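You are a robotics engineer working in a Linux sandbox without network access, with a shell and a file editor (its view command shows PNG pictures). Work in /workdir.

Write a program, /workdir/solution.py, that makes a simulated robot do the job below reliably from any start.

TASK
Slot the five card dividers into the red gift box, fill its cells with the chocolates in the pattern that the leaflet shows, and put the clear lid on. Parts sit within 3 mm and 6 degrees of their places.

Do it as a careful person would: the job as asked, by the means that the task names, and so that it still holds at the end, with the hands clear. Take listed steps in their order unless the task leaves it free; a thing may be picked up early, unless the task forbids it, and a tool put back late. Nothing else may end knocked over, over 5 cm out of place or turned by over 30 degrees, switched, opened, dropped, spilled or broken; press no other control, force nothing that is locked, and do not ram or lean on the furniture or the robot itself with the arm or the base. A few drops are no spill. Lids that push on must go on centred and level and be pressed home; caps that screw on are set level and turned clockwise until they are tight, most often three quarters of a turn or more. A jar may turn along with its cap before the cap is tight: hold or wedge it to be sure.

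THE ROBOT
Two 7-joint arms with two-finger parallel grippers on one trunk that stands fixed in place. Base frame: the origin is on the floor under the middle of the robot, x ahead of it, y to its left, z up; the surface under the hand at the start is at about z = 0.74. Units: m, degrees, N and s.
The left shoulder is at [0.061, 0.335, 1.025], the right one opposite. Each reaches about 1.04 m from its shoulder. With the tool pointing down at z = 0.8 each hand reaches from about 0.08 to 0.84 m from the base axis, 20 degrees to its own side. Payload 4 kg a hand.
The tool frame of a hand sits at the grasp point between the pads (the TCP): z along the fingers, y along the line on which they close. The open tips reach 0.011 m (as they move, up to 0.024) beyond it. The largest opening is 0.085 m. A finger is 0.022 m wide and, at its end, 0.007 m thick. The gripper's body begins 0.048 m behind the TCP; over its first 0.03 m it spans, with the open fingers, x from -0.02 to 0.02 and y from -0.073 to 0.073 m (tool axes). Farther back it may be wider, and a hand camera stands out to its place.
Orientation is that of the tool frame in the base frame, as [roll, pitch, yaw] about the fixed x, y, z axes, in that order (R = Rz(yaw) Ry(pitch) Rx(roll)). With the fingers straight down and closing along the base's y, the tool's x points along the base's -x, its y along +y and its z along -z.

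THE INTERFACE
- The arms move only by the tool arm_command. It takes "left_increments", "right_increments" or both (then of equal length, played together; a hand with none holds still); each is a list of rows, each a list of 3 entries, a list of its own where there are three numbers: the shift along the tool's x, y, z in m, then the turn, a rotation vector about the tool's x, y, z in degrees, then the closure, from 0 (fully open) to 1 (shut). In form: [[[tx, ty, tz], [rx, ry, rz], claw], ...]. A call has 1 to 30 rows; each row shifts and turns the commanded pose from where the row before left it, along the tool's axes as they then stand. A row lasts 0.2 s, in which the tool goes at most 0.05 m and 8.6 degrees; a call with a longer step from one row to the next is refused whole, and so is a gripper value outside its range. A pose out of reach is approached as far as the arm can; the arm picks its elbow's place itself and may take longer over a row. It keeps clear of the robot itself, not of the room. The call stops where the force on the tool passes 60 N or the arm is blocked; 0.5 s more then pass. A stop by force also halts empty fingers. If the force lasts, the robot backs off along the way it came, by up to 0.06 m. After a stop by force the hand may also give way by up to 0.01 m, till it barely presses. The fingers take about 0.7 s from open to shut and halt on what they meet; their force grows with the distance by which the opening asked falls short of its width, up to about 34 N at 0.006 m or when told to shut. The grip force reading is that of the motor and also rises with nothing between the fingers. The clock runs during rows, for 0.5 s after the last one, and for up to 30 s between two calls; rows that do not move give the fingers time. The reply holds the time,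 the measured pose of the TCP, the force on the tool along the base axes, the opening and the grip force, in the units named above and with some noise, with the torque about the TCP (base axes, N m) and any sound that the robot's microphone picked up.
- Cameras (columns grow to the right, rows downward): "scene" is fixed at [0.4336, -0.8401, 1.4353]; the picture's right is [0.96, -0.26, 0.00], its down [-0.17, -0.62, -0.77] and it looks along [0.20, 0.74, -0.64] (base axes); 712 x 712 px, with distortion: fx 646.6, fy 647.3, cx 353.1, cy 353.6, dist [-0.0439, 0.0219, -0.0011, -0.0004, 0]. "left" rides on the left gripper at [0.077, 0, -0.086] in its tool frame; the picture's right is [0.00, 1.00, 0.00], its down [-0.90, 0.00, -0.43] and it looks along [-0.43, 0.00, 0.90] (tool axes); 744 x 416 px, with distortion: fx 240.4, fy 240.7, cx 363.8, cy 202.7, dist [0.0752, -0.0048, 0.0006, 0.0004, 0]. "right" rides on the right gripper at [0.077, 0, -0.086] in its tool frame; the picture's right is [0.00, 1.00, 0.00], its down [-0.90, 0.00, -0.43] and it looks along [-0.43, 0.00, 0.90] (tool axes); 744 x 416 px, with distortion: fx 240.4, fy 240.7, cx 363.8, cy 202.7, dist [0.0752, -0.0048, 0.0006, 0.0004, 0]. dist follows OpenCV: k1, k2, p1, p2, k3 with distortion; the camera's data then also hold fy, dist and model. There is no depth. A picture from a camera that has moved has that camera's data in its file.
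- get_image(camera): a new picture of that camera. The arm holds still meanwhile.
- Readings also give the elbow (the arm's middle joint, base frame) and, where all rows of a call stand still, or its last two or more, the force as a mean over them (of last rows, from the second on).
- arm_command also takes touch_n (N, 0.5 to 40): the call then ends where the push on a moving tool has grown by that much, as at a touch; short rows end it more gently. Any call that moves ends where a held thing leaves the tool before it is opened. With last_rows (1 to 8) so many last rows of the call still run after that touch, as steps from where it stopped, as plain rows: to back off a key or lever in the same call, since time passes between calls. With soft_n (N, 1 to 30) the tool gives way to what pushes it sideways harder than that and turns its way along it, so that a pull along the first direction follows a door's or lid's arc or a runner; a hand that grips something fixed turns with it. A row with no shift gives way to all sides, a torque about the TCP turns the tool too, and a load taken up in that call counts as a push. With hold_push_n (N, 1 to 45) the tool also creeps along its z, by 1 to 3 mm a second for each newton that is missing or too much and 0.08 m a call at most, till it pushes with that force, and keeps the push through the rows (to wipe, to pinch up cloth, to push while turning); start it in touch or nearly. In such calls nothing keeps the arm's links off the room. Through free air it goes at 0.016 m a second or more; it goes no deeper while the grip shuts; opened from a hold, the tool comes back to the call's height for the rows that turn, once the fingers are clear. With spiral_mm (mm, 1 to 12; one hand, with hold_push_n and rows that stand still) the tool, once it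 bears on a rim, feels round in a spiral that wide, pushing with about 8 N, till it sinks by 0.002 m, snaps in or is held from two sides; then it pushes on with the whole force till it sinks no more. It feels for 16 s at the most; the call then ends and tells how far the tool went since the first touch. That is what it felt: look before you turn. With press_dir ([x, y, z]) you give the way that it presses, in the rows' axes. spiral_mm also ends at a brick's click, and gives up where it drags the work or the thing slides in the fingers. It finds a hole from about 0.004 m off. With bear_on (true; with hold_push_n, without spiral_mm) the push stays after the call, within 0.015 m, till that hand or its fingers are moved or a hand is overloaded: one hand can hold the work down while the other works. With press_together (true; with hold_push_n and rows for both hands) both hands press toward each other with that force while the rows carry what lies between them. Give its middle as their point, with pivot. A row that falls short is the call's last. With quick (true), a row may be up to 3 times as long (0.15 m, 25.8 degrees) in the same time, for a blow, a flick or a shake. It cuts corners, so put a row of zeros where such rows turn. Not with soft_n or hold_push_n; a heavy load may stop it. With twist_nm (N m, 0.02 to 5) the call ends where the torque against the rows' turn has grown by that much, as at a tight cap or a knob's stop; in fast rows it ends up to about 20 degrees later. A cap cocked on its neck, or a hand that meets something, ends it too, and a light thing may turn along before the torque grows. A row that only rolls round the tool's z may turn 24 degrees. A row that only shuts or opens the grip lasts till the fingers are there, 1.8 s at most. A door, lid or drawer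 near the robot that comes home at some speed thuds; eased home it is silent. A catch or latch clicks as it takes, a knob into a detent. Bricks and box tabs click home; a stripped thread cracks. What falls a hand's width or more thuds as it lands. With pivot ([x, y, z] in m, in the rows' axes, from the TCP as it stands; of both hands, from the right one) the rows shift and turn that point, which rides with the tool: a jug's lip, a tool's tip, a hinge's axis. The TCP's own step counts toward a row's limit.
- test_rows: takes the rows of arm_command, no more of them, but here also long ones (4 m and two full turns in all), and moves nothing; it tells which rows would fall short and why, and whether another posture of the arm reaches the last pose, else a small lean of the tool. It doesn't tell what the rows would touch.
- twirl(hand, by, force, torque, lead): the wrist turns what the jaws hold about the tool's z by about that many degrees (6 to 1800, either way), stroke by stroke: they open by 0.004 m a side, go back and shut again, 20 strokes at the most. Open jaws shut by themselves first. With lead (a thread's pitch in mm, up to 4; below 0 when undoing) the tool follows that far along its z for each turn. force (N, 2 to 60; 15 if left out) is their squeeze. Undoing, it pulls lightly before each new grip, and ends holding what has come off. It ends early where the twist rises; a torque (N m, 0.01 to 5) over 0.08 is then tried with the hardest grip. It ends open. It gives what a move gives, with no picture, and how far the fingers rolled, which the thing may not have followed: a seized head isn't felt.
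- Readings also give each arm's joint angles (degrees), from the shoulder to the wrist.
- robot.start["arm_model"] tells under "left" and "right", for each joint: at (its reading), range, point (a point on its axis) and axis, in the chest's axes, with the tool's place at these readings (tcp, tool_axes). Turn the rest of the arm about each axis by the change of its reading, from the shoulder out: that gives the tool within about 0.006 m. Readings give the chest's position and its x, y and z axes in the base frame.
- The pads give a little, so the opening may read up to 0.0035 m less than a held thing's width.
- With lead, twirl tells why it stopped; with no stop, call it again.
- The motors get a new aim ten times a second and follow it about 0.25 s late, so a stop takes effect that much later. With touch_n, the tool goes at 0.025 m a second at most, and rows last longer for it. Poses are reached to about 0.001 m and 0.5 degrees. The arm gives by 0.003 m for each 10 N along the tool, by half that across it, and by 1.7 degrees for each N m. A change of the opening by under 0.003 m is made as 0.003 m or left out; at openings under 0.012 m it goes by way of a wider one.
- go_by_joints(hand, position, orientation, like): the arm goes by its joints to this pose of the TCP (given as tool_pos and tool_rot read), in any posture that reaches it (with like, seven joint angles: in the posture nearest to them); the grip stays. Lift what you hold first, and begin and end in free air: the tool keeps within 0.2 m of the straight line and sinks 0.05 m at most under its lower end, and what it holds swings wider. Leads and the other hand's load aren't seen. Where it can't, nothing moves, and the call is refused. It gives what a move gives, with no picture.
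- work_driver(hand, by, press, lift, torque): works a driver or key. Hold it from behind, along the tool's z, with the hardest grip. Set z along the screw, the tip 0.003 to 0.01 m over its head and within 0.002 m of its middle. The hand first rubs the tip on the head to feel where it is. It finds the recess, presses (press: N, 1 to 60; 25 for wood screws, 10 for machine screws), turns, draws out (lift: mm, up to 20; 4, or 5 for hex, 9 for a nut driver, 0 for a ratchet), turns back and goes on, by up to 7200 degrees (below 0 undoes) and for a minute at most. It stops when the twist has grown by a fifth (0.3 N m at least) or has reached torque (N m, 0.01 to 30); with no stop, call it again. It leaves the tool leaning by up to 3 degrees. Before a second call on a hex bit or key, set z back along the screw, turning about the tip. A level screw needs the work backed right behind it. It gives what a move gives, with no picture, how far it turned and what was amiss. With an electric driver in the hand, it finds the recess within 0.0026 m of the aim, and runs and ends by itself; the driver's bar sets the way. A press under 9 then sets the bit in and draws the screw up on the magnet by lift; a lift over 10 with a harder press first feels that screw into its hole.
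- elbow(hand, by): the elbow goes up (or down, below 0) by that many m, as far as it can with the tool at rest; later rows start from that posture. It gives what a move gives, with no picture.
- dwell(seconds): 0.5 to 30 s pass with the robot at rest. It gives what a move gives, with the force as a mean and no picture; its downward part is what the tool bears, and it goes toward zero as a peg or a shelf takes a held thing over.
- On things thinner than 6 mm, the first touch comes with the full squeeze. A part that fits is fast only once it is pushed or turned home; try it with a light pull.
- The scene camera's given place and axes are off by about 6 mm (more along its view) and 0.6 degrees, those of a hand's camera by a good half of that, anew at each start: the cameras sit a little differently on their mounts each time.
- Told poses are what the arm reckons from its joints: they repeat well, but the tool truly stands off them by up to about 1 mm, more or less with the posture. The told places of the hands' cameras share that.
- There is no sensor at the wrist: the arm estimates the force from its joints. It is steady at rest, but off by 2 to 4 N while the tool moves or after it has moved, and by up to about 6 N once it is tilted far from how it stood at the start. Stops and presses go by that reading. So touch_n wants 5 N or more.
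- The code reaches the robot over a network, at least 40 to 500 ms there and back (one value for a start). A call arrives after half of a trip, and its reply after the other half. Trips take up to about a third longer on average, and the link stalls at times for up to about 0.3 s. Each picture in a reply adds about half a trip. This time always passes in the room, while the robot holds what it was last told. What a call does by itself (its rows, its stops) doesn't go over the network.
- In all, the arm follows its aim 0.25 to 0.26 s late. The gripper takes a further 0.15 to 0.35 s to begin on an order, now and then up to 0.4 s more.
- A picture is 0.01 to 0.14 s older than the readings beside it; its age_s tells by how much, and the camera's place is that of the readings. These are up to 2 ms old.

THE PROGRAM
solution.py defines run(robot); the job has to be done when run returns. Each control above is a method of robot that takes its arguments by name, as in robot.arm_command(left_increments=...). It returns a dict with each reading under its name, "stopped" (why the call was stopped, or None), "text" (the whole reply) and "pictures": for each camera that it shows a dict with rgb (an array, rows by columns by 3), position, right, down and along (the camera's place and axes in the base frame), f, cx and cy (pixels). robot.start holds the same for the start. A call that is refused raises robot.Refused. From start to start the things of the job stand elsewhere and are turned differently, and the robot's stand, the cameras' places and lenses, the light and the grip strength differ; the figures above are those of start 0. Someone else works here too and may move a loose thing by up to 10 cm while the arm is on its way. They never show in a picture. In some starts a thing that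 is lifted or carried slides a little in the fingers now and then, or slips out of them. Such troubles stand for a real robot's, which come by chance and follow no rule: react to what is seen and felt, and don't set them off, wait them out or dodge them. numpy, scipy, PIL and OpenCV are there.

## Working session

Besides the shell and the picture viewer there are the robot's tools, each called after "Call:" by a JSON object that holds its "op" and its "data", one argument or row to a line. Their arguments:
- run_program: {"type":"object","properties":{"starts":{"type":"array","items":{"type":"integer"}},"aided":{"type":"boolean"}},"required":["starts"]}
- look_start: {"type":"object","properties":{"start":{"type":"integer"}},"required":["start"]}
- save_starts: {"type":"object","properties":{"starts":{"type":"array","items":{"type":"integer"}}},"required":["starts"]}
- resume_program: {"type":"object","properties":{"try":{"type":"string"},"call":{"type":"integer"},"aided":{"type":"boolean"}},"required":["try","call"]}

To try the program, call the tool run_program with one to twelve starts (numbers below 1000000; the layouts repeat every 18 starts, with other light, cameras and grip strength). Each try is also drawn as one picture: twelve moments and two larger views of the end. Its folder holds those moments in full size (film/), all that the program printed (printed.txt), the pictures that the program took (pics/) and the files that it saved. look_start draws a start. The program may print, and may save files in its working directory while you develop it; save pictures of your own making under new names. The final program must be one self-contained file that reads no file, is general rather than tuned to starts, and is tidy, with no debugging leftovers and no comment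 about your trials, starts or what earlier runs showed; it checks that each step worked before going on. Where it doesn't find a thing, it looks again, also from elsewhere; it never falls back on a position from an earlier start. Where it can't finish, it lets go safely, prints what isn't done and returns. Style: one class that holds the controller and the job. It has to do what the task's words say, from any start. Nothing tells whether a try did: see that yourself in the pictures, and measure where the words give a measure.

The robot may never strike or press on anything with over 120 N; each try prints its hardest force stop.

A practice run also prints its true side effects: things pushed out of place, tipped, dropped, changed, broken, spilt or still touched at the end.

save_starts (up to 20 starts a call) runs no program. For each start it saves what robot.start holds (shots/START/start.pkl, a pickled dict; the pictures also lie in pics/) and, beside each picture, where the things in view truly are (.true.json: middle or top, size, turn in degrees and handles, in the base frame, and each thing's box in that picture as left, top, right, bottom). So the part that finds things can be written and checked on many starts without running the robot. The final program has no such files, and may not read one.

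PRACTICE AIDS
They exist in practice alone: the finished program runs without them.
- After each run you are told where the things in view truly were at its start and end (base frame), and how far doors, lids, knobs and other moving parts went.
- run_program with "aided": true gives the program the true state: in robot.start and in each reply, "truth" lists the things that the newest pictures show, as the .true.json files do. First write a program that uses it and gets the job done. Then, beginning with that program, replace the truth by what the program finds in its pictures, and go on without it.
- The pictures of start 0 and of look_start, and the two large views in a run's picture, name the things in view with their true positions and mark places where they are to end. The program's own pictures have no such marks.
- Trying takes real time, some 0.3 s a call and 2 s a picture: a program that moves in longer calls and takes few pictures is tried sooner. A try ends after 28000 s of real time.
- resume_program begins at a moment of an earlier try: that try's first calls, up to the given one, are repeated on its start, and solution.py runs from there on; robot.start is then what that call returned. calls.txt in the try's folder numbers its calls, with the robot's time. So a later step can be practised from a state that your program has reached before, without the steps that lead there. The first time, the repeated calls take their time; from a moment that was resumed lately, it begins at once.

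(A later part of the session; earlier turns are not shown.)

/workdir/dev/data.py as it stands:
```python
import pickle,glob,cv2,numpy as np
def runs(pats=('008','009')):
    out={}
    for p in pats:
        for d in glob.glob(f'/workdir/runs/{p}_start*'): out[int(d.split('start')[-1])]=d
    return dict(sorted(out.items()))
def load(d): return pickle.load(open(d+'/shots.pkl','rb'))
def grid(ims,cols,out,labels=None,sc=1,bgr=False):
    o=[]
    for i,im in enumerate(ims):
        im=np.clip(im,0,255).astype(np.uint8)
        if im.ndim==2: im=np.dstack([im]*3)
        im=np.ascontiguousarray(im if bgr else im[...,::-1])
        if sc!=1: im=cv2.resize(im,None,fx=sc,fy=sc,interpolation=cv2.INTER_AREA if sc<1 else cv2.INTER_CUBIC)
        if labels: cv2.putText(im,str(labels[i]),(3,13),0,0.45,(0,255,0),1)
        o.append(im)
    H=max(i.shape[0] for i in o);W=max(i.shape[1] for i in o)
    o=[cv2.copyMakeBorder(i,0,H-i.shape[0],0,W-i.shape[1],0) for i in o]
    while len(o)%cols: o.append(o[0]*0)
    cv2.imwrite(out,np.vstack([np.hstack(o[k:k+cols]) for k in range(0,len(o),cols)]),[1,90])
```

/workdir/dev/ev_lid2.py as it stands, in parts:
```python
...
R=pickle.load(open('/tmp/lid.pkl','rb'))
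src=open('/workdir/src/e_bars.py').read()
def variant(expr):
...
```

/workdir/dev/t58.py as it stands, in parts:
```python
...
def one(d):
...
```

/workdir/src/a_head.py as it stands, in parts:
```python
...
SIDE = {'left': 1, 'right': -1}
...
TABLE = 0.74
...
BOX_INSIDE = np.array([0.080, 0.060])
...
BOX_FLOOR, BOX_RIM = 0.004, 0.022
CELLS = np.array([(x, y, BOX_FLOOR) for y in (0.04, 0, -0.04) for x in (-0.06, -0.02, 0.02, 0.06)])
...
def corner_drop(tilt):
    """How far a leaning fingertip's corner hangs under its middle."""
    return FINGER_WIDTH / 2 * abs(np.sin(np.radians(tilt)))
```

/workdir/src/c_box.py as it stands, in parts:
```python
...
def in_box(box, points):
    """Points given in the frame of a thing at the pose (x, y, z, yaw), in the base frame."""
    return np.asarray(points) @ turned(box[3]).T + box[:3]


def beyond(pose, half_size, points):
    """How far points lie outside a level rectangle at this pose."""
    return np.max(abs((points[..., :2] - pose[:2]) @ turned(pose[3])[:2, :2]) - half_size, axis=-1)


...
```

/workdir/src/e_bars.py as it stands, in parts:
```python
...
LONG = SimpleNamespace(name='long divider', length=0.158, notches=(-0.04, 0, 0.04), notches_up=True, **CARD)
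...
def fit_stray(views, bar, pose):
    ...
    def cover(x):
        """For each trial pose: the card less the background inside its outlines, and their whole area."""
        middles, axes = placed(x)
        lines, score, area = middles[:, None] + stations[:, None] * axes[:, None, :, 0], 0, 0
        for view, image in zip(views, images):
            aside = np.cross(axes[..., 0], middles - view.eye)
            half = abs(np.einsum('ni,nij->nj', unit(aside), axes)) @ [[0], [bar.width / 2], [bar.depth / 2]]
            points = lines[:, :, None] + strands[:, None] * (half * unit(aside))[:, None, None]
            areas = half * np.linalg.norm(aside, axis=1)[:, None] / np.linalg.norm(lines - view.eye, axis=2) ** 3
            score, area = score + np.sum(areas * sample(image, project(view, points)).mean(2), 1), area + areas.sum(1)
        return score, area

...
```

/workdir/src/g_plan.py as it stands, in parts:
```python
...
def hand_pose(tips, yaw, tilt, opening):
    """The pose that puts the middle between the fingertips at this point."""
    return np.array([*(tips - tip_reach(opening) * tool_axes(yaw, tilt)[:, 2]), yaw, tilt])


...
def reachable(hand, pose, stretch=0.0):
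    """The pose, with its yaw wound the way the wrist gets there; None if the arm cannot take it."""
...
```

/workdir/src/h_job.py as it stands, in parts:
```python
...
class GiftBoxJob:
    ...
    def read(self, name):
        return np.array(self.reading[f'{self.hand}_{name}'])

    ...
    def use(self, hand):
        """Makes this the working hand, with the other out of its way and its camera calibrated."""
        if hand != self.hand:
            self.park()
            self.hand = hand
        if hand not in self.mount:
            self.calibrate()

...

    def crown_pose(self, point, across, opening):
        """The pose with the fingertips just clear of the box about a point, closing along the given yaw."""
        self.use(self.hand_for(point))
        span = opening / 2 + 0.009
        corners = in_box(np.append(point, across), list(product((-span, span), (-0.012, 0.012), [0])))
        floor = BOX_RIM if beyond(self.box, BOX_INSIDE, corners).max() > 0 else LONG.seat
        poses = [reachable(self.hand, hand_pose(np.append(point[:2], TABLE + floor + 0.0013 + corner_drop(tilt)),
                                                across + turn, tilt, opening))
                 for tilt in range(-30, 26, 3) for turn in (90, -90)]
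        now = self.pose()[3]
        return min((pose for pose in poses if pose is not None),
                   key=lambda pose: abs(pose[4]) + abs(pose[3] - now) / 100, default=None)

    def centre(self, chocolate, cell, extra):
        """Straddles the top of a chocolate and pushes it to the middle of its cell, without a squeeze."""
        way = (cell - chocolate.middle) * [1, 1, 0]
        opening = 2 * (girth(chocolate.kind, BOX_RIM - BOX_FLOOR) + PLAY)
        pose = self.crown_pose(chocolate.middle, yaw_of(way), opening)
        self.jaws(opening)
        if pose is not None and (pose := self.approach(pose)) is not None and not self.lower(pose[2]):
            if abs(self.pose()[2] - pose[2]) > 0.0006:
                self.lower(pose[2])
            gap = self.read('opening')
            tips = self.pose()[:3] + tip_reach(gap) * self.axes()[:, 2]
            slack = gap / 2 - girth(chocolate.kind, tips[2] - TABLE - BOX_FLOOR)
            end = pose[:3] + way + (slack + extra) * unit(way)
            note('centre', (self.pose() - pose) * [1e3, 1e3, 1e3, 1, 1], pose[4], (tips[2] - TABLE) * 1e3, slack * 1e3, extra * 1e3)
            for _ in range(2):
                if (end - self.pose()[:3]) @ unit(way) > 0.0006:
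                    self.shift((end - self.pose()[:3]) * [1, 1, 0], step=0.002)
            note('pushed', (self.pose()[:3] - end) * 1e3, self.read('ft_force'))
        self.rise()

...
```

Call:
{"op": "run_program", "data": {
  "starts": [3000,3001,3002,3003,3004,3005,3006,3007,3008,3009,3010,3011]
}}

```text
start 3000: the program ran to its end; ended at 1284 s after 992 calls; force stops 0; side effects: none; picture: runs/054_start3000/film.png
truly, at the start (base frame, m): red gift box middle [0.646, 0.077, 0.751], turned -92.0 degrees; long card divider middle [0.644, 0.278, 0.756], turned -89.0 degrees; long card divider middle [0.58, 0.277, 0.756], turned -89.0 degrees; short card divider middle [0.516, 0.276, 0.756], turned -89.0 degrees; short card divider middle [0.548, 0.277, 0.756], turned -89.0 degrees; short card divider middle [0.612, 0.278, 0.756], turned -89.0 degrees; dark chocolate middle [0.775, -0.076, 0.757], turned -31.0 degrees; dark chocolate middle [0.811, -0.022, 0.752], turned -135.0 degrees; dark chocolate middle [0.668, -0.07, 0.764], turned -109.0 degrees; dark chocolate middle [0.513, 0.104, 0.752], turned -22.0 degrees; raspberry chocolate middle [0.747, -0.257, 0.763], turned -142.0 degrees; raspberry chocolate middle [0.513, -0.022, 0.751], turned -40.0 degrees; raspberry chocolate middle [0.674, -0.323, 0.751], turned -33.0 degrees; raspberry chocolate middle [0.756, -0.344, 0.751], turned -104.0 degrees; white truffle middle [0.588, -0.243, 0.764], turned -116.0 degrees; white truffle middle [0.577, -0.16, 0.764], turned 162.0 degrees
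truly, at the end (base frame, m): red gift box middle [0.645, 0.077, 0.751], turned -91.0 degrees; long card divider middle [0.665, 0.076, 0.752], turned -92.0 degrees; long card divider middle [0.624, 0.077, 0.752], turned -91.0 degrees; short card divider middle [0.644, 0.036, 0.752], turned -1.0 degrees; short card divider middle [0.646, 0.117, 0.752], turned -1.0 degrees; short card divider middle [0.645, 0.077, 0.752], turned -2.0 degrees; dark chocolate middle [0.639, 0.092, 0.756], turned 13.0 degrees; dark chocolate middle [0.604, 0.017, 0.756], turned -119.0 degrees; dark chocolate middle [0.686, 0.135, 0.756], turned -76.0 degrees; dark chocolate middle [0.644, 0.057, 0.756], turned -20.0 degrees; raspberry chocolate middle [0.646, 0.139, 0.755], turned -127.0 degrees; raspberry chocolate middle [0.643, 0.018, 0.755], turned -30.0 degrees; raspberry chocolate middle [0.604, 0.058, 0.755], turned -66.0 degrees; raspberry chocolate middle [0.685, 0.095, 0.755], turned -105.0 degrees; white truffle middle [0.684, 0.056, 0.756], turned -115.0 degrees; white truffle middle [0.605, 0.098, 0.756], turned 167.0 degrees
Not done: the chocolates, the lid, because the chocolates would not stay in their places.

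start 3001: the program ran to its end; ended at 845 s after 683 calls; force stops 0; side effects: none; picture: runs/054_start3001/film.png
truly, at the start (base frame, m): red gift box middle [0.536, 0.088, 0.751], turned -109.0 degrees; long card divider middle [0.725, 0.319, 0.756], turned -73.0 degrees; long card divider middle [0.664, 0.3, 0.756], turned -73.0 degrees; short card divider middle [0.603, 0.28, 0.756], turned -73.0 degrees; short card divider middle [0.633, 0.29, 0.756], turned -73.0 degrees; short card divider middle [0.694, 0.309, 0.756], turned -73.0 degrees; dark chocolate middle [0.735, -0.093, 0.752], turned -72.0 degrees; dark chocolate middle [0.758, -0.195, 0.752], turned -122.0 degrees; dark chocolate middle [0.563, -0.141, 0.764], turned 79.0 degrees; dark chocolate middle [0.731, -0.249, 0.752], turned 38.0 degrees; raspberry chocolate middle [0.503, -0.212, 0.751], turned -97.0 degrees; raspberry chocolate middle [0.464, -0.067, 0.751], turned 176.0 degrees; raspberry chocolate middle [0.569, -0.06, 0.751], turned 140.0 degrees; raspberry chocolate middle [0.644, -0.293, 0.763], turned -118.0 degrees; white truffle middle [0.57, -0.382, 0.752], turned -153.0 degrees; white truffle middle [0.459, -0.283, 0.752], turned -60.0 degrees
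truly, at the end (base frame, m): red gift box middle [0.537, 0.088, 0.751], turned -109.0 degrees; long card divider middle [0.556, 0.081, 0.752], turned -109.0 degrees; long card divider middle [0.518, 0.094, 0.752], turned -109.0 degrees; short card divider middle [0.55, 0.126, 0.752], turned -19.0 degrees; short card divider middle [0.523, 0.05, 0.752], turned -19.0 degrees; dark chocolate middle [0.53, 0.07, 0.756], turned -81.0 degrees; dark chocolate middle [0.543, 0.107, 0.756], turned -127.0 degrees; dark chocolate middle [0.593, 0.132, 0.756], turned 68.0 degrees; dark chocolate middle [0.48, 0.044, 0.756], turned 68.0 degrees; raspberry chocolate middle [0.581, 0.094, 0.755], turned -139.0 degrees; raspberry chocolate middle [0.555, 0.145, 0.755], turned 170.0 degrees; raspberry chocolate middle [0.516, 0.032, 0.755], turned 128.0 degrees; raspberry chocolate middle [0.492, 0.083, 0.755], turned -90.0 degrees; white truffle middle [0.567, 0.056, 0.756], turned -158.0 degrees; white truffle middle [0.506, 0.12, 0.756], turned -63.0 degrees; gold praline middle [0.519, 0.158, 0.756], turned -108.0 degrees

start 3002: the program ran to its end; ended at 1066 s after 676 calls; force stops 0; side effects: none; picture: runs/054_start3002/film.png
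truly, at the start (base frame, m): red gift box middle [0.435, 0.194, 0.751], turned 109.0 degrees; long card divider middle [0.732, 0.301, 0.756], turned -74.0 degrees; long card divider middle [0.671, 0.284, 0.756], turned -74.0 degrees; short card divider middle [0.609, 0.266, 0.756], turned -74.0 degrees; short card divider middle [0.64, 0.275, 0.756], turned -74.0 degrees; short card divider middle [0.702, 0.292, 0.756], turned -74.0 degrees; dark chocolate middle [0.488, -0.195, 0.752], turned -128.0 degrees; dark chocolate middle [0.729, -0.191, 0.752], turned 91.0 degrees; dark chocolate middle [0.505, -0.026, 0.752], turned -37.0 degrees; dark chocolate middle [0.563, -0.376, 0.752], turned 7.0 degrees; raspberry chocolate middle [0.572, -0.018, 0.751], turned -56.0 degrees; raspberry chocolate middle [0.734, -0.359, 0.751], turned -123.0 degrees; raspberry chocolate middle [0.73, -0.093, 0.751], turned 177.0 degrees; raspberry chocolate middle [0.474, -0.321, 0.751], turned -115.0 degrees; white truffle middle [0.781, -0.31, 0.754], turned -118.0 degrees; white truffle middle [0.565, -0.262, 0.764], turned 109.0 degrees
truly, at the end (base frame, m): red gift box middle [0.434, 0.194, 0.751], turned 109.0 degrees; long card divider middle [0.453, 0.201, 0.752], turned -71.0 degrees; long card divider middle [0.415, 0.188, 0.752], turned -71.0 degrees; short card divider middle [0.434, 0.194, 0.752], turned -161.0 degrees; short card divider middle [0.421, 0.233, 0.752], turned -161.0 degrees; short card divider middle [0.447, 0.156, 0.752], turned -161.0 degrees; dark chocolate middle [0.415, 0.125, 0.756], turned -103.0 degrees; dark chocolate middle [0.429, 0.212, 0.756], turned 66.0 degrees; dark chocolate middle [0.44, 0.175, 0.756], turned -37.0 degrees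; dark chocolate middle [0.451, 0.264, 0.756], turned -40.0 degrees; raspberry chocolate middle [0.402, 0.163, 0.755], turned -50.0 degrees; raspberry chocolate middle [0.466, 0.226, 0.755], turned -77.0 degrees; raspberry chocolate middle [0.454, 0.138, 0.755], turned 178.0 degrees; raspberry chocolate middle [0.414, 0.251, 0.755], turned -110.0 degrees; white truffle middle [0.48, 0.189, 0.756], turned 55.0 degrees; white truffle middle [0.39, 0.201, 0.756], turned 105.0 degrees

start 3003: the program ran to its end; ended at 840 s after 564 calls; force stops 0; side effects: none; picture: runs/054_start3003/film.png
truly, at the start (base frame, m): red gift box middle [0.485, 0.173, 0.751], turned -1.0 degrees; long card divider middle [0.633, 0.414, 0.756], turned -59.0 degrees; long card divider middle [0.579, 0.381, 0.756], turned -59.0 degrees; short card divider middle [0.524, 0.348, 0.756], turned -59.0 degrees; short card divider middle [0.551, 0.365, 0.756], turned -59.0 degrees; short card divider middle [0.606, 0.398, 0.756], turned -59.0 degrees; dark chocolate middle [0.76, -0.105, 0.752], turned -37.0 degrees; dark chocolate middle [0.475, -0.022, 0.752], turned 177.0 degrees; dark chocolate middle [0.556, -0.012, 0.752], turned -58.0 degrees; dark chocolate middle [0.502, -0.101, 0.752], turned -175.0 degrees; raspberry chocolate middle [0.648, -0.01, 0.751], turned -14.0 degrees; raspberry chocolate middle [0.49, -0.143, 0.751], turned -171.0 degrees; raspberry chocolate middle [0.501, -0.329, 0.751], turned -22.0 degrees; raspberry chocolate middle [0.463, -0.212, 0.751], turned 136.0 degrees; white truffle middle [0.694, -0.098, 0.764], turned -23.0 degrees; white truffle middle [0.693, -0.295, 0.764], turned -139.0 degrees
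truly, at the end (base frame, m): red gift box middle [0.487, 0.171, 0.751], turned -1.0 degrees; long card divider middle [0.487, 0.151, 0.752], turned -1.0 degrees; long card divider middle [0.487, 0.191, 0.752], turned -1.0 degrees; short card divider middle [0.487, 0.171, 0.752], turned -91.0 degrees; short card divider middle [0.527, 0.17, 0.752], turned -91.0 degrees; short card divider middle [0.447, 0.172, 0.752], turned -91.0 degrees; dark chocolate middle [0.547, 0.129, 0.756], turned -42.0 degrees; dark chocolate middle [0.429, 0.212, 0.756], turned 178.0 degrees; dark chocolate middle [0.468, 0.171, 0.756], turned -58.0 degrees; dark chocolate middle [0.507, 0.17, 0.756], turned 149.0 degrees; raspberry chocolate middle [0.547, 0.17, 0.755], turned -8.0 degrees; raspberry chocolate middle [0.467, 0.212, 0.755], turned 162.0 degrees; raspberry chocolate middle [0.507, 0.131, 0.755], turned -34.0 degrees; raspberry chocolate middle [0.427, 0.173, 0.755], turned 141.0 degrees; white truffle middle [0.509, 0.21, 0.756], turned -21.0 degrees; white truffle middle [0.467, 0.131, 0.756], turned -134.0 degrees

start 3004: the program ran to its end; ended at 822 s after 602 calls; force stops 0; side effects: none; picture: runs/054_start3004/film.png
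truly, at the start (base frame, m): red gift box middle [0.552, 0.09, 0.751], turned -177.0 degrees; long card divider middle [0.591, 0.347, 0.756], turned -106.0 degrees; long card divider middle [0.529, 0.365, 0.756], turned -106.0 degrees; short card divider middle [0.468, 0.382, 0.756], turned -106.0 degrees; short card divider middle [0.498, 0.373, 0.756], turned -106.0 degrees; short card divider middle [0.56, 0.356, 0.756], turned -106.0 degrees; dark chocolate middle [0.486, 0.209, 0.752], turned 150.0 degrees; dark chocolate middle [0.747, 0.049, 0.752], turned -83.0 degrees; dark chocolate middle [0.74, -0.291, 0.752], turned -137.0 degrees; dark chocolate middle [0.535, -0.21, 0.764], turned 72.0 degrees; raspberry chocolate middle [0.768, -0.213, 0.751], turned 129.0 degrees; raspberry chocolate middle [0.568, -0.086, 0.763], turned -85.0 degrees; raspberry chocolate middle [0.678, 0.132, 0.751], turned 180.0 degrees; raspberry chocolate middle [0.477, -0.281, 0.751], turned -55.0 degrees; white truffle middle [0.598, -0.314, 0.752], turned -48.0 degrees; white truffle middle [0.577, -0.264, 0.752], turned -119.0 degrees
truly, at the end (base frame, m): red gift box middle [0.554, 0.09, 0.751], turned -177.0 degrees; long card divider middle [0.556, 0.07, 0.752], turned -178.0 degrees; long card divider middle [0.554, 0.11, 0.752], turned -178.0 degrees; short card divider middle [0.595, 0.092, 0.752], turned -87.0 degrees; short card divider middle [0.515, 0.088, 0.752], turned -87.0 degrees; short card divider middle [0.555, 0.09, 0.752], turned -88.0 degrees; dark chocolate middle [0.616, 0.052, 0.756], turned 155.0 degrees; dark chocolate middle [0.534, 0.087, 0.756], turned -47.0 degrees; dark chocolate middle [0.493, 0.127, 0.756], turned -157.0 degrees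; dark chocolate middle [0.574, 0.09, 0.756], turned 111.0 degrees; raspberry chocolate middle [0.576, 0.051, 0.755], turned 107.0 degrees; raspberry chocolate middle [0.494, 0.087, 0.755], turned -87.0 degrees; raspberry chocolate middle [0.614, 0.092, 0.755], turned -147.0 degrees; raspberry chocolate middle [0.532, 0.128, 0.755], turned -79.0 degrees; white truffle middle [0.535, 0.05, 0.756], turned -55.0 degrees; white truffle middle [0.572, 0.13, 0.756], turned -71.0 degrees

start 3005: the program ran to its end; ended at 1489 s after 958 calls; force stops 0; side effects: none; picture: runs/054_start3005/film.png
truly, at the start (base frame, m): red gift box middle [0.539, 0.113, 0.751], turned 91.0 degrees; long card divider middle [0.63, 0.397, 0.756], turned -70.0 degrees; long card divider middle [0.57, 0.376, 0.756], turned -70.0 degrees; short card divider middle [0.51, 0.354, 0.756], turned -70.0 degrees; short card divider middle [0.54, 0.365, 0.756], turned -70.0 degrees; short card divider middle [0.6, 0.386, 0.756], turned -70.0 degrees; dark chocolate middle [0.475, -0.032, 0.752], turned 177.0 degrees; dark chocolate middle [0.7, -0.345, 0.752], turned -71.0 degrees; dark chocolate middle [0.56, -0.19, 0.764], turned 115.0 degrees; dark chocolate middle [0.603, -0.085, 0.764], turned 113.0 degrees; raspberry chocolate middle [0.692, -0.02, 0.751], turned -6.0 degrees; raspberry chocolate middle [0.724, -0.16, 0.756], turned -51.0 degrees; raspberry chocolate middle [0.454, -0.159, 0.751], turned 80.0 degrees; raspberry chocolate middle [0.556, -0.072, 0.763], turned 92.0 degrees; white truffle middle [0.488, -0.224, 0.752], turned -126.0 degrees; white truffle middle [0.498, -0.102, 0.752], turned -43.0 degrees
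truly, at the end (base frame, m): red gift box middle [0.539, 0.113, 0.751], turned 91.0 degrees; long card divider middle [0.519, 0.113, 0.752], turned -89.0 degrees; long card divider middle [0.56, 0.113, 0.752], turned -89.0 degrees; short card divider middle [0.539, 0.153, 0.752], turned 1.0 degrees; short card divider middle [0.539, 0.113, 0.752], turned -1.0 degrees; short card divider middle [0.54, 0.072, 0.752], turned 0.0 degrees; dark chocolate middle [0.501, 0.053, 0.756], turned 177.0 degrees; dark chocolate middle [0.54, 0.093, 0.756], turned -76.0 degrees; dark chocolate middle [0.539, 0.133, 0.756], turned 123.0 degrees; dark chocolate middle [0.579, 0.173, 0.756], turned 74.0 degrees; raspberry chocolate middle [0.539, 0.173, 0.755], turned 22.0 degrees; raspberry chocolate middle [0.541, 0.054, 0.755], turned -89.0 degrees; raspberry chocolate middle [0.5, 0.094, 0.755], turned 77.0 degrees; raspberry chocolate middle [0.579, 0.134, 0.755], turned 64.0 degrees; white truffle middle [0.579, 0.093, 0.756], turned -144.0 degrees; white truffle middle [0.499, 0.133, 0.756], turned -91.0 degrees

start 3006: the program ran to its end; ended at 887 s after 611 calls; force stops 0; side effects: none; picture: runs/054_start3006/film.png
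truly, at the start (base frame, m): red gift box middle [0.578, 0.036, 0.751], turned 180.0 degrees; long card divider middle [0.621, 0.327, 0.756], turned -98.0 degrees; long card divider middle [0.558, 0.335, 0.756], turned -98.0 degrees; short card divider middle [0.494, 0.344, 0.756], turned -98.0 degrees; short card divider middle [0.526, 0.34, 0.756], turned -98.0 degrees; short card divider middle [0.589, 0.331, 0.756], turned -98.0 degrees; dark chocolate middle [0.464, -0.36, 0.752], turned 159.0 degrees; dark chocolate middle [0.599, -0.319, 0.764], turned 15.0 degrees; dark chocolate middle [0.741, -0.057, 0.752], turned 70.0 degrees; dark chocolate middle [0.636, -0.22, 0.764], turned 30.0 degrees; raspberry chocolate middle [0.659, -0.368, 0.751], turned -161.0 degrees; raspberry chocolate middle [0.739, -0.319, 0.751], turned -47.0 degrees; raspberry chocolate middle [0.602, -0.398, 0.751], turned 58.0 degrees; raspberry chocolate middle [0.521, -0.313, 0.763], turned -77.0 degrees; white truffle middle [0.759, -0.172, 0.752], turned -136.0 degrees; white truffle middle [0.537, -0.409, 0.752], turned -176.0 degrees
truly, at the end (base frame, m): red gift box middle [0.58, 0.035, 0.751], turned 179.0 degrees; long card divider middle [0.58, 0.015, 0.752], turned 180.0 degrees; long card divider middle [0.581, 0.055, 0.752], turned 180.0 degrees; short card divider middle [0.54, 0.035, 0.752], turned -90.0 degrees; short card divider middle [0.621, 0.035, 0.752], turned -91.0 degrees; short card divider middle [0.58, 0.035, 0.752], turned -90.0 degrees; dark chocolate middle [0.52, 0.074, 0.756], turned 133.0 degrees; dark chocolate middle [0.6, 0.034, 0.756], turned 21.0 degrees; dark chocolate middle [0.56, 0.035, 0.756], turned 61.0 degrees; dark chocolate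 middle [0.64, -0.006, 0.756], turned 15.0 degrees; raspberry chocolate middle [0.519, 0.035, 0.755], turned -123.0 degrees; raspberry chocolate middle [0.64, 0.033, 0.755], turned -72.0 degrees; raspberry chocolate middle [0.598, -0.006, 0.755], turned 58.0 degrees; raspberry chocolate middle [0.56, 0.074, 0.755], turned -71.0 degrees; white truffle middle [0.599, 0.074, 0.756], turned -89.0 degrees; white truffle middle [0.559, -0.005, 0.756], turned -175.0 degrees

start 3007: the program ran to its end; ended at 854 s after 586 calls; force stops 0; side effects: none; picture: runs/054_start3007/film.png
truly, at the start (base frame, m): red gift box middle [0.614, 0.083, 0.751], turned 51.0 degrees; long card divider middle [0.801, 0.337, 0.756], turned -108.0 degrees; long card divider middle [0.74, 0.357, 0.756], turned -108.0 degrees; short card divider middle [0.679, 0.377, 0.756], turned -108.0 degrees; short card divider middle [0.71, 0.367, 0.756], turned -108.0 degrees; short card divider middle [0.771, 0.347, 0.756], turned -108.0 degrees; dark chocolate middle [0.61, -0.15, 0.764], turned -55.0 degrees; dark chocolate middle [0.728, -0.352, 0.752], turned 116.0 degrees; dark chocolate middle [0.54, -0.242, 0.752], turned 12.0 degrees; dark chocolate middle [0.764, 0.0, 0.752], turned -151.0 degrees; raspberry chocolate middle [0.533, -0.178, 0.751], turned 125.0 degrees; raspberry chocolate middle [0.786, -0.174, 0.751], turned 44.0 degrees; raspberry chocolate middle [0.677, -0.142, 0.763], turned -47.0 degrees; raspberry chocolate middle [0.784, -0.09, 0.751], turned -169.0 degrees; white truffle middle [0.677, -0.354, 0.753], turned -117.0 degrees; white truffle middle [0.599, -0.231, 0.764], turned -78.0 degrees
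truly, at the end (base frame, m): red gift box middle [0.612, 0.083, 0.751], turned 50.0 degrees; long card divider middle [0.627, 0.069, 0.752], turned -130.0 degrees; long card divider middle [0.596, 0.095, 0.752], turned -130.0 degrees; short card divider middle [0.612, 0.082, 0.752], turned -40.0 degrees; short card divider middle [0.638, 0.113, 0.752], turned -40.0 degrees; short card divider middle [0.586, 0.051, 0.752], turned -40.0 degrees; dark chocolate middle [0.624, 0.099, 0.756], turned -39.0 degrees; dark chocolate middle [0.68, 0.103, 0.756], turned 50.0 degrees; dark chocolate middle [0.599, 0.068, 0.756], turned 40.0 degrees; dark chocolate middle [0.545, 0.063, 0.756], turned -116.0 degrees; raspberry chocolate middle [0.568, 0.093, 0.755], turned 120.0 degrees; raspberry chocolate middle [0.65, 0.128, 0.755], turned 40.0 degrees; raspberry chocolate middle [0.574, 0.037, 0.755], turned -50.0 degrees; raspberry chocolate middle [0.656, 0.073, 0.755], turned -173.0 degrees; white truffle middle [0.631, 0.042, 0.756], turned 111.0 degrees; white truffle middle [0.594, 0.124, 0.756], turned -82.0 degrees

start 3008: the program ran to its end; ended at 900 s after 562 calls; force stops 0; side effects: none; picture: runs/054_start3008/film.png
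truly, at the start (base frame, m): red gift box middle [0.643, 0.061, 0.751], turned 1.0 degrees; long card divider middle [0.681, 0.295, 0.756], turned -69.0 degrees; long card divider middle [0.621, 0.272, 0.756], turned -69.0 degrees; short card divider middle [0.562, 0.249, 0.756], turned -69.0 degrees; short card divider middle [0.592, 0.26, 0.756], turned -69.0 degrees; short card divider middle [0.651, 0.283, 0.756], turned -69.0 degrees; dark chocolate middle [0.491, 0.06, 0.752], turned 150.0 degrees; dark chocolate middle [0.502, -0.178, 0.752], turned 83.0 degrees; dark chocolate middle [0.678, -0.257, 0.764], turned -107.0 degrees; dark chocolate middle [0.506, 0.013, 0.752], turned -96.0 degrees; raspberry chocolate middle [0.548, -0.328, 0.751], turned -180.0 degrees; raspberry chocolate middle [0.645, -0.311, 0.763], turned -65.0 degrees; raspberry chocolate middle [0.658, -0.067, 0.753], turned -2.0 degrees; raspberry chocolate middle [0.788, -0.272, 0.751], turned -175.0 degrees; white truffle middle [0.724, -0.079, 0.752], turned 44.0 degrees; white truffle middle [0.781, -0.05, 0.752], turned 42.0 degrees
truly, at the end (base frame, m): red gift box middle [0.644, 0.06, 0.751], turned 1.0 degrees; long card divider middle [0.645, 0.04, 0.752], turned 0.0 degrees; long card divider middle [0.644, 0.08, 0.752], turned 1.0 degrees; short card divider middle [0.685, 0.06, 0.752], turned -89.0 degrees; short card divider middle [0.644, 0.06, 0.752], turned -89.0 degrees; short card divider middle [0.604, 0.059, 0.752], turned -90.0 degrees; dark chocolate middle [0.626, 0.06, 0.756], turned 150.0 degrees; dark chocolate middle [0.666, 0.061, 0.756], turned 20.0 degrees; dark chocolate middle [0.705, 0.019, 0.756], turned -114.0 degrees; dark chocolate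 middle [0.585, 0.099, 0.756], turned -90.0 degrees; raspberry chocolate middle [0.704, 0.06, 0.755], turned -179.0 degrees; raspberry chocolate middle [0.584, 0.059, 0.755], turned -67.0 degrees; raspberry chocolate middle [0.625, 0.1, 0.755], turned -89.0 degrees; raspberry chocolate middle [0.664, 0.021, 0.755], turned 143.0 degrees; white truffle middle [0.663, 0.1, 0.756], turned 1.0 degrees; white truffle middle [0.624, 0.021, 0.756], turned 33.0 degrees

start 3009: the program ran to its end; ended at 924 s after 613 calls; force stops 0; side effects: none; picture: runs/054_start3009/film.png
truly, at the start (base frame, m): red gift box middle [0.625, 0.086, 0.751], turned -91.0 degrees; long card divider middle [0.607, 0.351, 0.756], turned -93.0 degrees; long card divider middle [0.544, 0.354, 0.756], turned -93.0 degrees; short card divider middle [0.48, 0.358, 0.756], turned -93.0 degrees; short card divider middle [0.512, 0.356, 0.756], turned -93.0 degrees; short card divider middle [0.576, 0.352, 0.756], turned -93.0 degrees; dark chocolate middle [0.531, -0.323, 0.752], turned 61.0 degrees; dark chocolate middle [0.549, -0.11, 0.752], turned 143.0 degrees; dark chocolate middle [0.614, 0.209, 0.752], turned 6.0 degrees; dark chocolate middle [0.787, -0.159, 0.752], turned 14.0 degrees; raspberry chocolate middle [0.506, 0.062, 0.751], turned 128.0 degrees; raspberry chocolate middle [0.578, -0.052, 0.763], turned 55.0 degrees; raspberry chocolate middle [0.746, -0.258, 0.763], turned 82.0 degrees; raspberry chocolate middle [0.534, -0.234, 0.751], turned 92.0 degrees; white truffle middle [0.807, -0.041, 0.752], turned -107.0 degrees; white truffle middle [0.713, -0.092, 0.764], turned -85.0 degrees
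truly, at the end (base frame, m): red gift box middle [0.627, 0.083, 0.751], turned -90.0 degrees; long card divider middle [0.647, 0.083, 0.752], turned -90.0 degrees; long card divider middle [0.607, 0.083, 0.752], turned -90.0 degrees; short card divider middle [0.627, 0.042, 0.752], turned 180.0 degrees; short card divider middle [0.627, 0.123, 0.752], turned 180.0 degrees; short card divider middle [0.627, 0.082, 0.752], turned 180.0 degrees; dark chocolate middle [0.586, 0.023, 0.756], turned 29.0 degrees; dark chocolate middle [0.627, 0.063, 0.756], turned 94.0 degrees; dark chocolate middle [0.627, 0.104, 0.756], turned -6.0 degrees; dark chocolate middle [0.667, 0.142, 0.756], turned 60.0 degrees; raspberry chocolate middle [0.587, 0.064, 0.755], turned 131.0 degrees; raspberry chocolate middle [0.627, 0.143, 0.755], turned 70.0 degrees; raspberry chocolate middle [0.666, 0.103, 0.755], turned 93.0 degrees; raspberry chocolate middle [0.627, 0.024, 0.755], turned 93.0 degrees; white truffle middle [0.667, 0.062, 0.756], turned -97.0 degrees; white truffle middle [0.587, 0.104, 0.756], turned -83.0 degrees

start 3010: the program ran to its end; ended at 801 s after 605 calls; force stops 0; side effects: none; picture: runs/054_start3010/film.png
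truly, at the start (base frame, m): red gift box middle [0.584, 0.142, 0.751], turned -89.0 degrees; long card divider middle [0.656, 0.358, 0.756], turned -74.0 degrees; long card divider middle [0.594, 0.341, 0.756], turned -74.0 degrees; short card divider middle [0.533, 0.323, 0.756], turned -74.0 degrees; short card divider middle [0.564, 0.332, 0.756], turned -74.0 degrees; short card divider middle [0.625, 0.349, 0.756], turned -74.0 degrees; dark chocolate middle [0.443, -0.071, 0.752], turned 41.0 degrees; dark chocolate middle [0.583, -0.093, 0.764], turned -108.0 degrees; dark chocolate middle [0.459, 0.223, 0.752], turned -5.0 degrees; dark chocolate middle [0.449, 0.053, 0.752], turned -159.0 degrees; raspberry chocolate middle [0.456, -0.003, 0.751], turned 87.0 degrees; raspberry chocolate middle [0.637, -0.21, 0.763], turned -71.0 degrees; raspberry chocolate middle [0.508, -0.3, 0.751], turned -129.0 degrees; raspberry chocolate middle [0.539, -0.23, 0.763], turned -81.0 degrees; white truffle middle [0.737, -0.095, 0.752], turned -43.0 degrees; white truffle middle [0.508, -0.158, 0.764], turned 65.0 degrees
truly, at the end (base frame, m): red gift box middle [0.584, 0.142, 0.751], turned -89.0 degrees; long card divider middle [0.604, 0.143, 0.752], turned -89.0 degrees; long card divider middle [0.564, 0.142, 0.752], turned -89.0 degrees; short card divider middle [0.584, 0.183, 0.752], turned 1.0 degrees; short card divider middle [0.584, 0.142, 0.752], turned 1.0 degrees; short card divider middle [0.585, 0.102, 0.752], turned 1.0 degrees; dark chocolate middle [0.546, 0.082, 0.756], turned 63.0 degrees; dark chocolate middle [0.623, 0.203, 0.756], turned -86.0 degrees; dark chocolate middle [0.584, 0.162, 0.756], turned 54.0 degrees; raspberry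 chocolate middle [0.582, 0.202, 0.755], turned 116.0 degrees; raspberry chocolate middle [0.544, 0.121, 0.755], turned -75.0 degrees; raspberry chocolate middle [0.624, 0.163, 0.755], turned -146.0 degrees; raspberry chocolate middle [0.585, 0.082, 0.755], turned -58.0 degrees; white truffle middle [0.544, 0.161, 0.756], turned -61.0 degrees; white truffle middle [0.624, 0.122, 0.756], turned 118.0 degrees; gold praline middle [0.624, 0.083, 0.756], turned -132.0 degrees

start 3011: the program ran to its end; ended at 916 s after 607 calls; force stops 0; side effects: none; picture: runs/054_start3011/film.png
truly, at the start (base frame, m): red gift box middle [0.508, 0.084, 0.751], turned 135.0 degrees; long card divider middle [0.786, 0.298, 0.756], turned -57.0 degrees; long card divider middle [0.732, 0.264, 0.756], turned -57.0 degrees; short card divider middle [0.678, 0.229, 0.756], turned -57.0 degrees; short card divider middle [0.705, 0.247, 0.756], turned -57.0 degrees; short card divider middle [0.759, 0.281, 0.756], turned -57.0 degrees; dark chocolate middle [0.659, -0.17, 0.764], turned 141.0 degrees; dark chocolate middle [0.486, -0.199, 0.752], turned 105.0 degrees; dark chocolate middle [0.575, -0.177, 0.764], turned -92.0 degrees; dark chocolate middle [0.709, -0.447, 0.752], turned 5.0 degrees; raspberry chocolate middle [0.543, -0.308, 0.751], turned 64.0 degrees; raspberry chocolate middle [0.795, -0.436, 0.751], turned 159.0 degrees; raspberry chocolate middle [0.816, -0.163, 0.751], turned 112.0 degrees; raspberry chocolate middle [0.722, -0.349, 0.763], turned 108.0 degrees; white truffle middle [0.804, -0.292, 0.752], turned -124.0 degrees; white truffle middle [0.794, -0.384, 0.752], turned -146.0 degrees
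truly, at the end (base frame, m): red gift box middle [0.507, 0.086, 0.751], turned 135.0 degrees; long card divider middle [0.522, 0.1, 0.752], turned -45.0 degrees; long card divider middle [0.493, 0.072, 0.752], turned -45.0 degrees; short card divider middle [0.507, 0.086, 0.752], turned -135.0 degrees; short card divider middle [0.478, 0.115, 0.752], turned -135.0 degrees; short card divider middle [0.535, 0.058, 0.752], turned -135.0 degrees; dark chocolate middle [0.492, 0.157, 0.756], turned 151.0 degrees; dark chocolate middle [0.521, 0.071, 0.756], turned 67.0 degrees; dark chocolate middle [0.521, 0.015, 0.756], turned -79.0 degrees; dark chocolate middle [0.492, 0.1, 0.756], turned 8.0 degrees; raspberry chocolate middle [0.493, 0.044, 0.755], turned 66.0 degrees; raspberry chocolate middle [0.521, 0.128, 0.755], turned 162.0 degrees; raspberry chocolate middle [0.465, 0.129, 0.755], turned 109.0 degrees; raspberry chocolate middle [0.55, 0.043, 0.755], turned 131.0 degrees; white truffle middle [0.465, 0.071, 0.756], turned -125.0 degrees; white truffle middle [0.549, 0.1, 0.756], turned -144.0 degrees
```

```bash
cd /workdir; ls runs/054_start3000/pics/*.png | wc -l; tail -n 150 runs/054_start3000/calls.txt | cut -c1-150 | awk 'NR%1==0' | sed -n 1,60p; cd dev; python - <<'EOF'
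import glob,cv2,numpy as np
from data import grid
F=sorted(glob.glob('/workdir/runs/054_start3000/pics/*.png'),key=lambda f:int(f.split('/')[-1].split('_')[0]))
F=F[-24:-12]
grid([cv2.imread(f)[0:300,200:530,::-1] for f in F],4,'/workdir/v/a.jpg',[f.split('/')[-1] for f in F],1.1)
EOF
```

```text
281
843 1121.7 s arm_command
844 1122.6 s arm_command
845 1122.8 s get_image
846 1124.4 s arm_command
847 1125.9 s arm_command
848 1126.8 s arm_command
849 1126.9 s get_image
850 1128.7 s arm_command
851 1130.4 s arm_command
852 1132.4 s arm_command
853 1132.6 s get_image
854 1134.2 s arm_command
855 1134.4 s get_image
856 1137.1 s arm_command
857 1137.2 s get_image
858 1139.0 s arm_command
859 1139.2 s get_image
860 1140.5 s arm_command
861 1140.7 s get_image
862 1143.3 s arm_command
863 1143.5 s get_image
864 1144.7 s arm_command
865 1144.9 s get_image
866 1146.5 s arm_command
867 1146.6 s get_image
868 1148.1 s arm_command
869 1148.3 s get_image
870 1150.5 s arm_command
871 1150.6 s get_image
872 1151.9 s arm_command
873 1152.0 s get_image
874 1154.0 s arm_command
875 1154.2 s get_image
876 1156.8 s arm_command
877 1158.2 s arm_command
878 1159.1 s arm_command
879 1159.3 s get_image
880 1161.1 s arm_command
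881 1162.8 s arm_command
882 1163.7 s arm_command
883 1163.8 s get_image
884 1165.5 s arm_command
885 1167.1 s arm_command
886 1168.0 s arm_command
887 1168.2 s get_image
888 1170.0 s arm_command
889 1171.8 s arm_command
890 1172.7 s arm_command
891 1172.9 s get_image
892 1174.7 s arm_command
893 1176.4 s arm_command
894 1177.3 s arm_command
895 1177.4 s get_image
896 1179.2 s arm_command
897 1180.9 s arm_command
898 1181.8 s arm_command
899 1182.0 s get_image
900 1183.8 s arm_command
901 1185.9 s arm_command
902 1186.8 s arm_command
```

View /workdir/v/a.jpg

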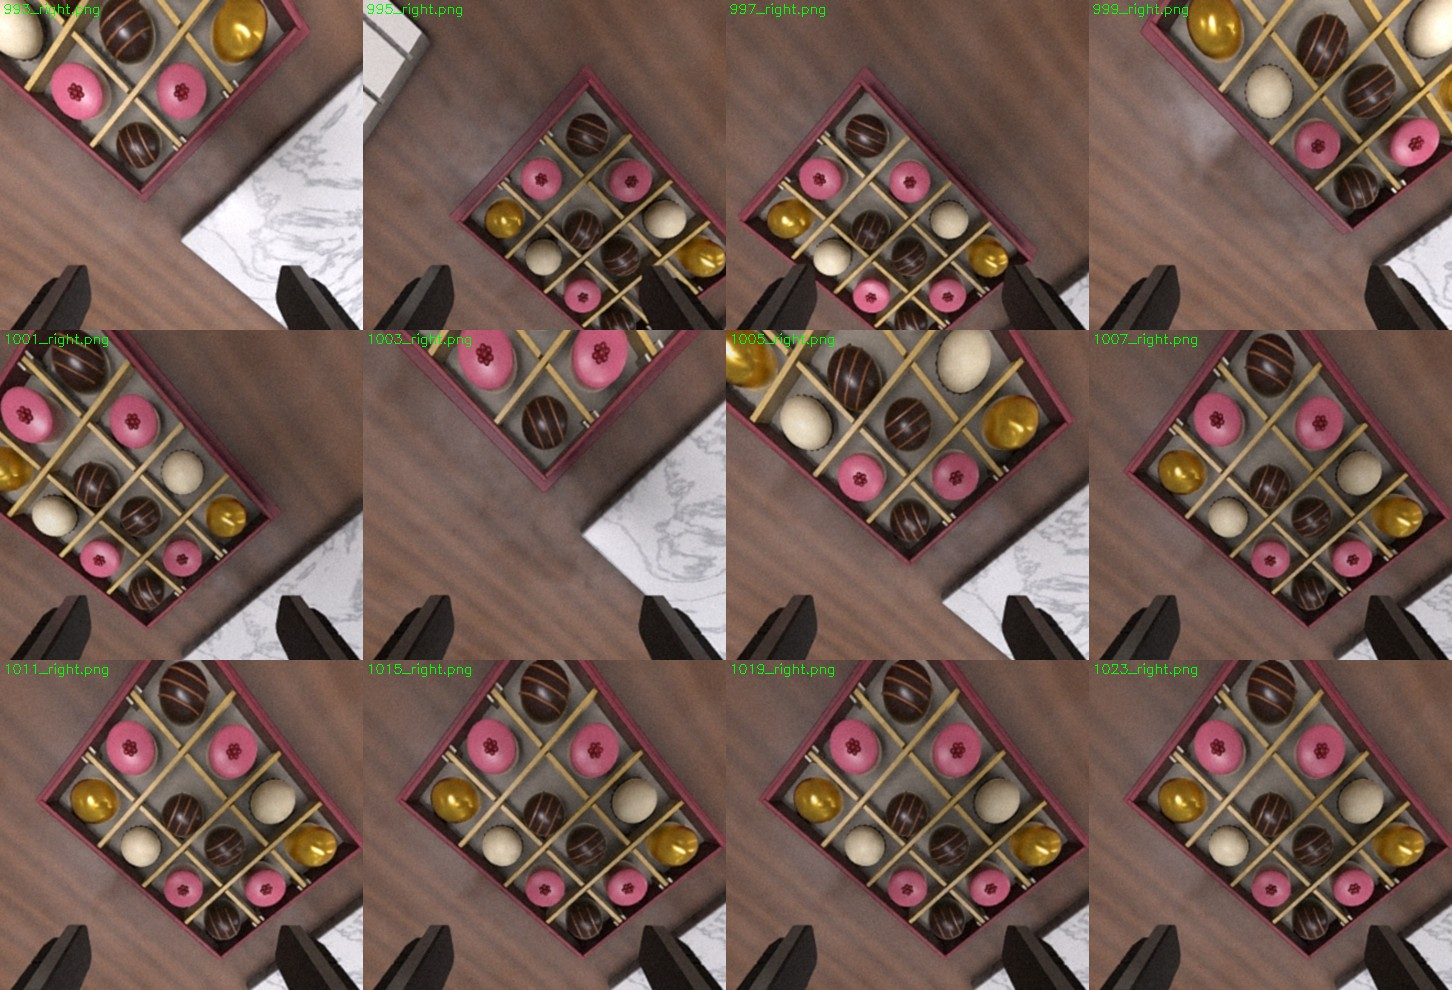

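```bash
cd /workdir/dev; cat > cover.py <<'EOF'
from lib import *
B=[(0.578,0.036,180),(0.614,0.083,51),(0.643,0.061,1),(0.625,0.086,-91),(0.584,0.142,-89),(0.508,0.084,135),(0.448,0.066,-178),(0.593,0.019,169),(0.596,-0.077,-86),(0.576,0.035,-21),(0.613,0.144,113),(0.595,0.063,21),(0.646,0.077,-92),(0.536,0.089,-109),(0.435,0.194,109),(0.485,0.173,-1),(0.552,0.091,-177),(0.539,0.114,91)]
def least(hand,p,across):
    for tilt in sorted(range(-30,26,3),key=abs):
        for turn in (90,-90):
            if reachable(hand,hand_pose(np.append(p[:2],TABLE+0.0223+corner_drop(tilt)),across+turn,tilt,0.03)) is not None: return abs(tilt)
    return 99
print('3000:',least('right',np.array([0.639,0.092]),40),least('left',np.array([0.639,0.092]),40))
for i,(x,y,yaw) in enumerate(B):
    box=np.array([x,y,TABLE,yaw]); M=np.array([[[least(h,c,a) for h in SIDE] for a in range(0,180,10)] for c in in_box(box,CELLS)])
    m=M.min(2); print(i,'none: left %.2f right %.2f both %.2f'%(*(M==99).mean((0,1)),(m==99).mean()),'worst tilt',m[m<99].max(),'most dirs lost in a cell',(m==99).sum(1).max())
EOF
python cover.py
```

```text
3000: 99 0
0 none: left 0.00 right 0.00 both 0.00 worst tilt 0 most dirs lost in a cell 0
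1 none: left 0.00 right 0.06 both 0.00 worst tilt 0 most dirs lost in a cell 0
2 none: left 0.00 right 0.08 both 0.00 worst tilt 6 most dirs lost in a cell 0
3 none: left 0.00 right 0.07 both 0.00 worst tilt 0 most dirs lost in a cell 0
4 none: left 0.00 right 0.09 both 0.00 worst tilt 0 most dirs lost in a cell 0
5 none: left 0.00 right 0.00 both 0.00 worst tilt 0 most dirs lost in a cell 0
6 none: left 0.00 right 0.00 both 0.00 worst tilt 0 most dirs lost in a cell 0
7 none: left 0.00 right 0.00 both 0.00 worst tilt 0 most dirs lost in a cell 0
8 none: left 0.03 right 0.00 both 0.00 worst tilt 0 most dirs lost in a cell 0
9 none: left 0.00 right 0.00 both 0.00 worst tilt 0 most dirs lost in a cell 0
10 none: left 0.00 right 0.14 both 0.00 worst tilt 0 most dirs lost in a cell 0
11 none: left 0.00 right 0.03 both 0.00 worst tilt 0 most dirs lost in a cell 0
12 none: left 0.00 right 0.10 both 0.00 worst tilt 0 most dirs lost in a cell 0
13 none: left 0.00 right 0.00 both 0.00 worst tilt 0 most dirs lost in a cell 0
14 none: left 0.00 right 0.00 both 0.00 worst tilt 0 most dirs lost in a cell 0
15 none: left 0.00 right 0.01 both 0.00 worst tilt 0 most dirs lost in a cell 0
16 none: left 0.00 right 0.00 both 0.00 worst tilt 0 most dirs lost in a cell 0
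17 none: left 0.00 right 0.01 both 0.00 worst tilt 0 most dirs lost in a cell 0
```

```bash
cd /workdir; python - <<'EOF'
p='src/h_job.py'; s=open(p).read()
a=s.index('    def crown_pose'); b=s.index('    def centre(')
s=s[:a]+'''    def crown_pose(self, point, across, opening):
        """Picks the hand and pose to have the fingertips just clear of the box about a point, closing along a yaw."""
        span, now, found = opening / 2 + 0.009, self.pose()[3], []
        corners = in_box(np.append(point, across), list(product((-span, span), (-0.012, 0.012), [0])))
        floor = BOX_RIM if beyond(self.box, BOX_INSIDE, corners).max() > 0 else LONG.seat
        for hand, tilt, turn in product(SIDE, range(-30, 26, 3), (90, -90)):
            tips = np.append(point[:2], TABLE + floor + 0.0013 + corner_drop(tilt))
            pose = reachable(hand, hand_pose(tips, across + turn, tilt, opening))
            if pose is not None:
                found.append((abs(tilt) + (abs(pose[3] - now) / 100 if hand == self.hand else 10), hand, pose))
        _, hand, pose = min(found, key=lambda one: one[0], default=(0, self.hand, None))
        self.use(hand)
        return pose

'''+s[b:]
open(p,'w').write(s)
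p='src/e_bars.py'; s=open(p).read()
s=s.replace("For each trial pose: the card","For each candidate pose: the card")
open(p,'w').write(s)
EOF
cd dev; python - <<'EOF'
import glob,cv2,numpy as np
from data import grid
F=sorted(glob.glob('/workdir/runs/054_start3005/pics/*.png'),key=lambda f:int(f.split('/')[-1].split('_')[0]))
print(len(F)); F=F[3::len(F)//47][:48]
grid([cv2.imread(f)[:,:,::-1] for f in F],6,'/workdir/v/a.jpg',[f.split('/')[-1] for f in F],0.36)
EOF
```

```text
277
```

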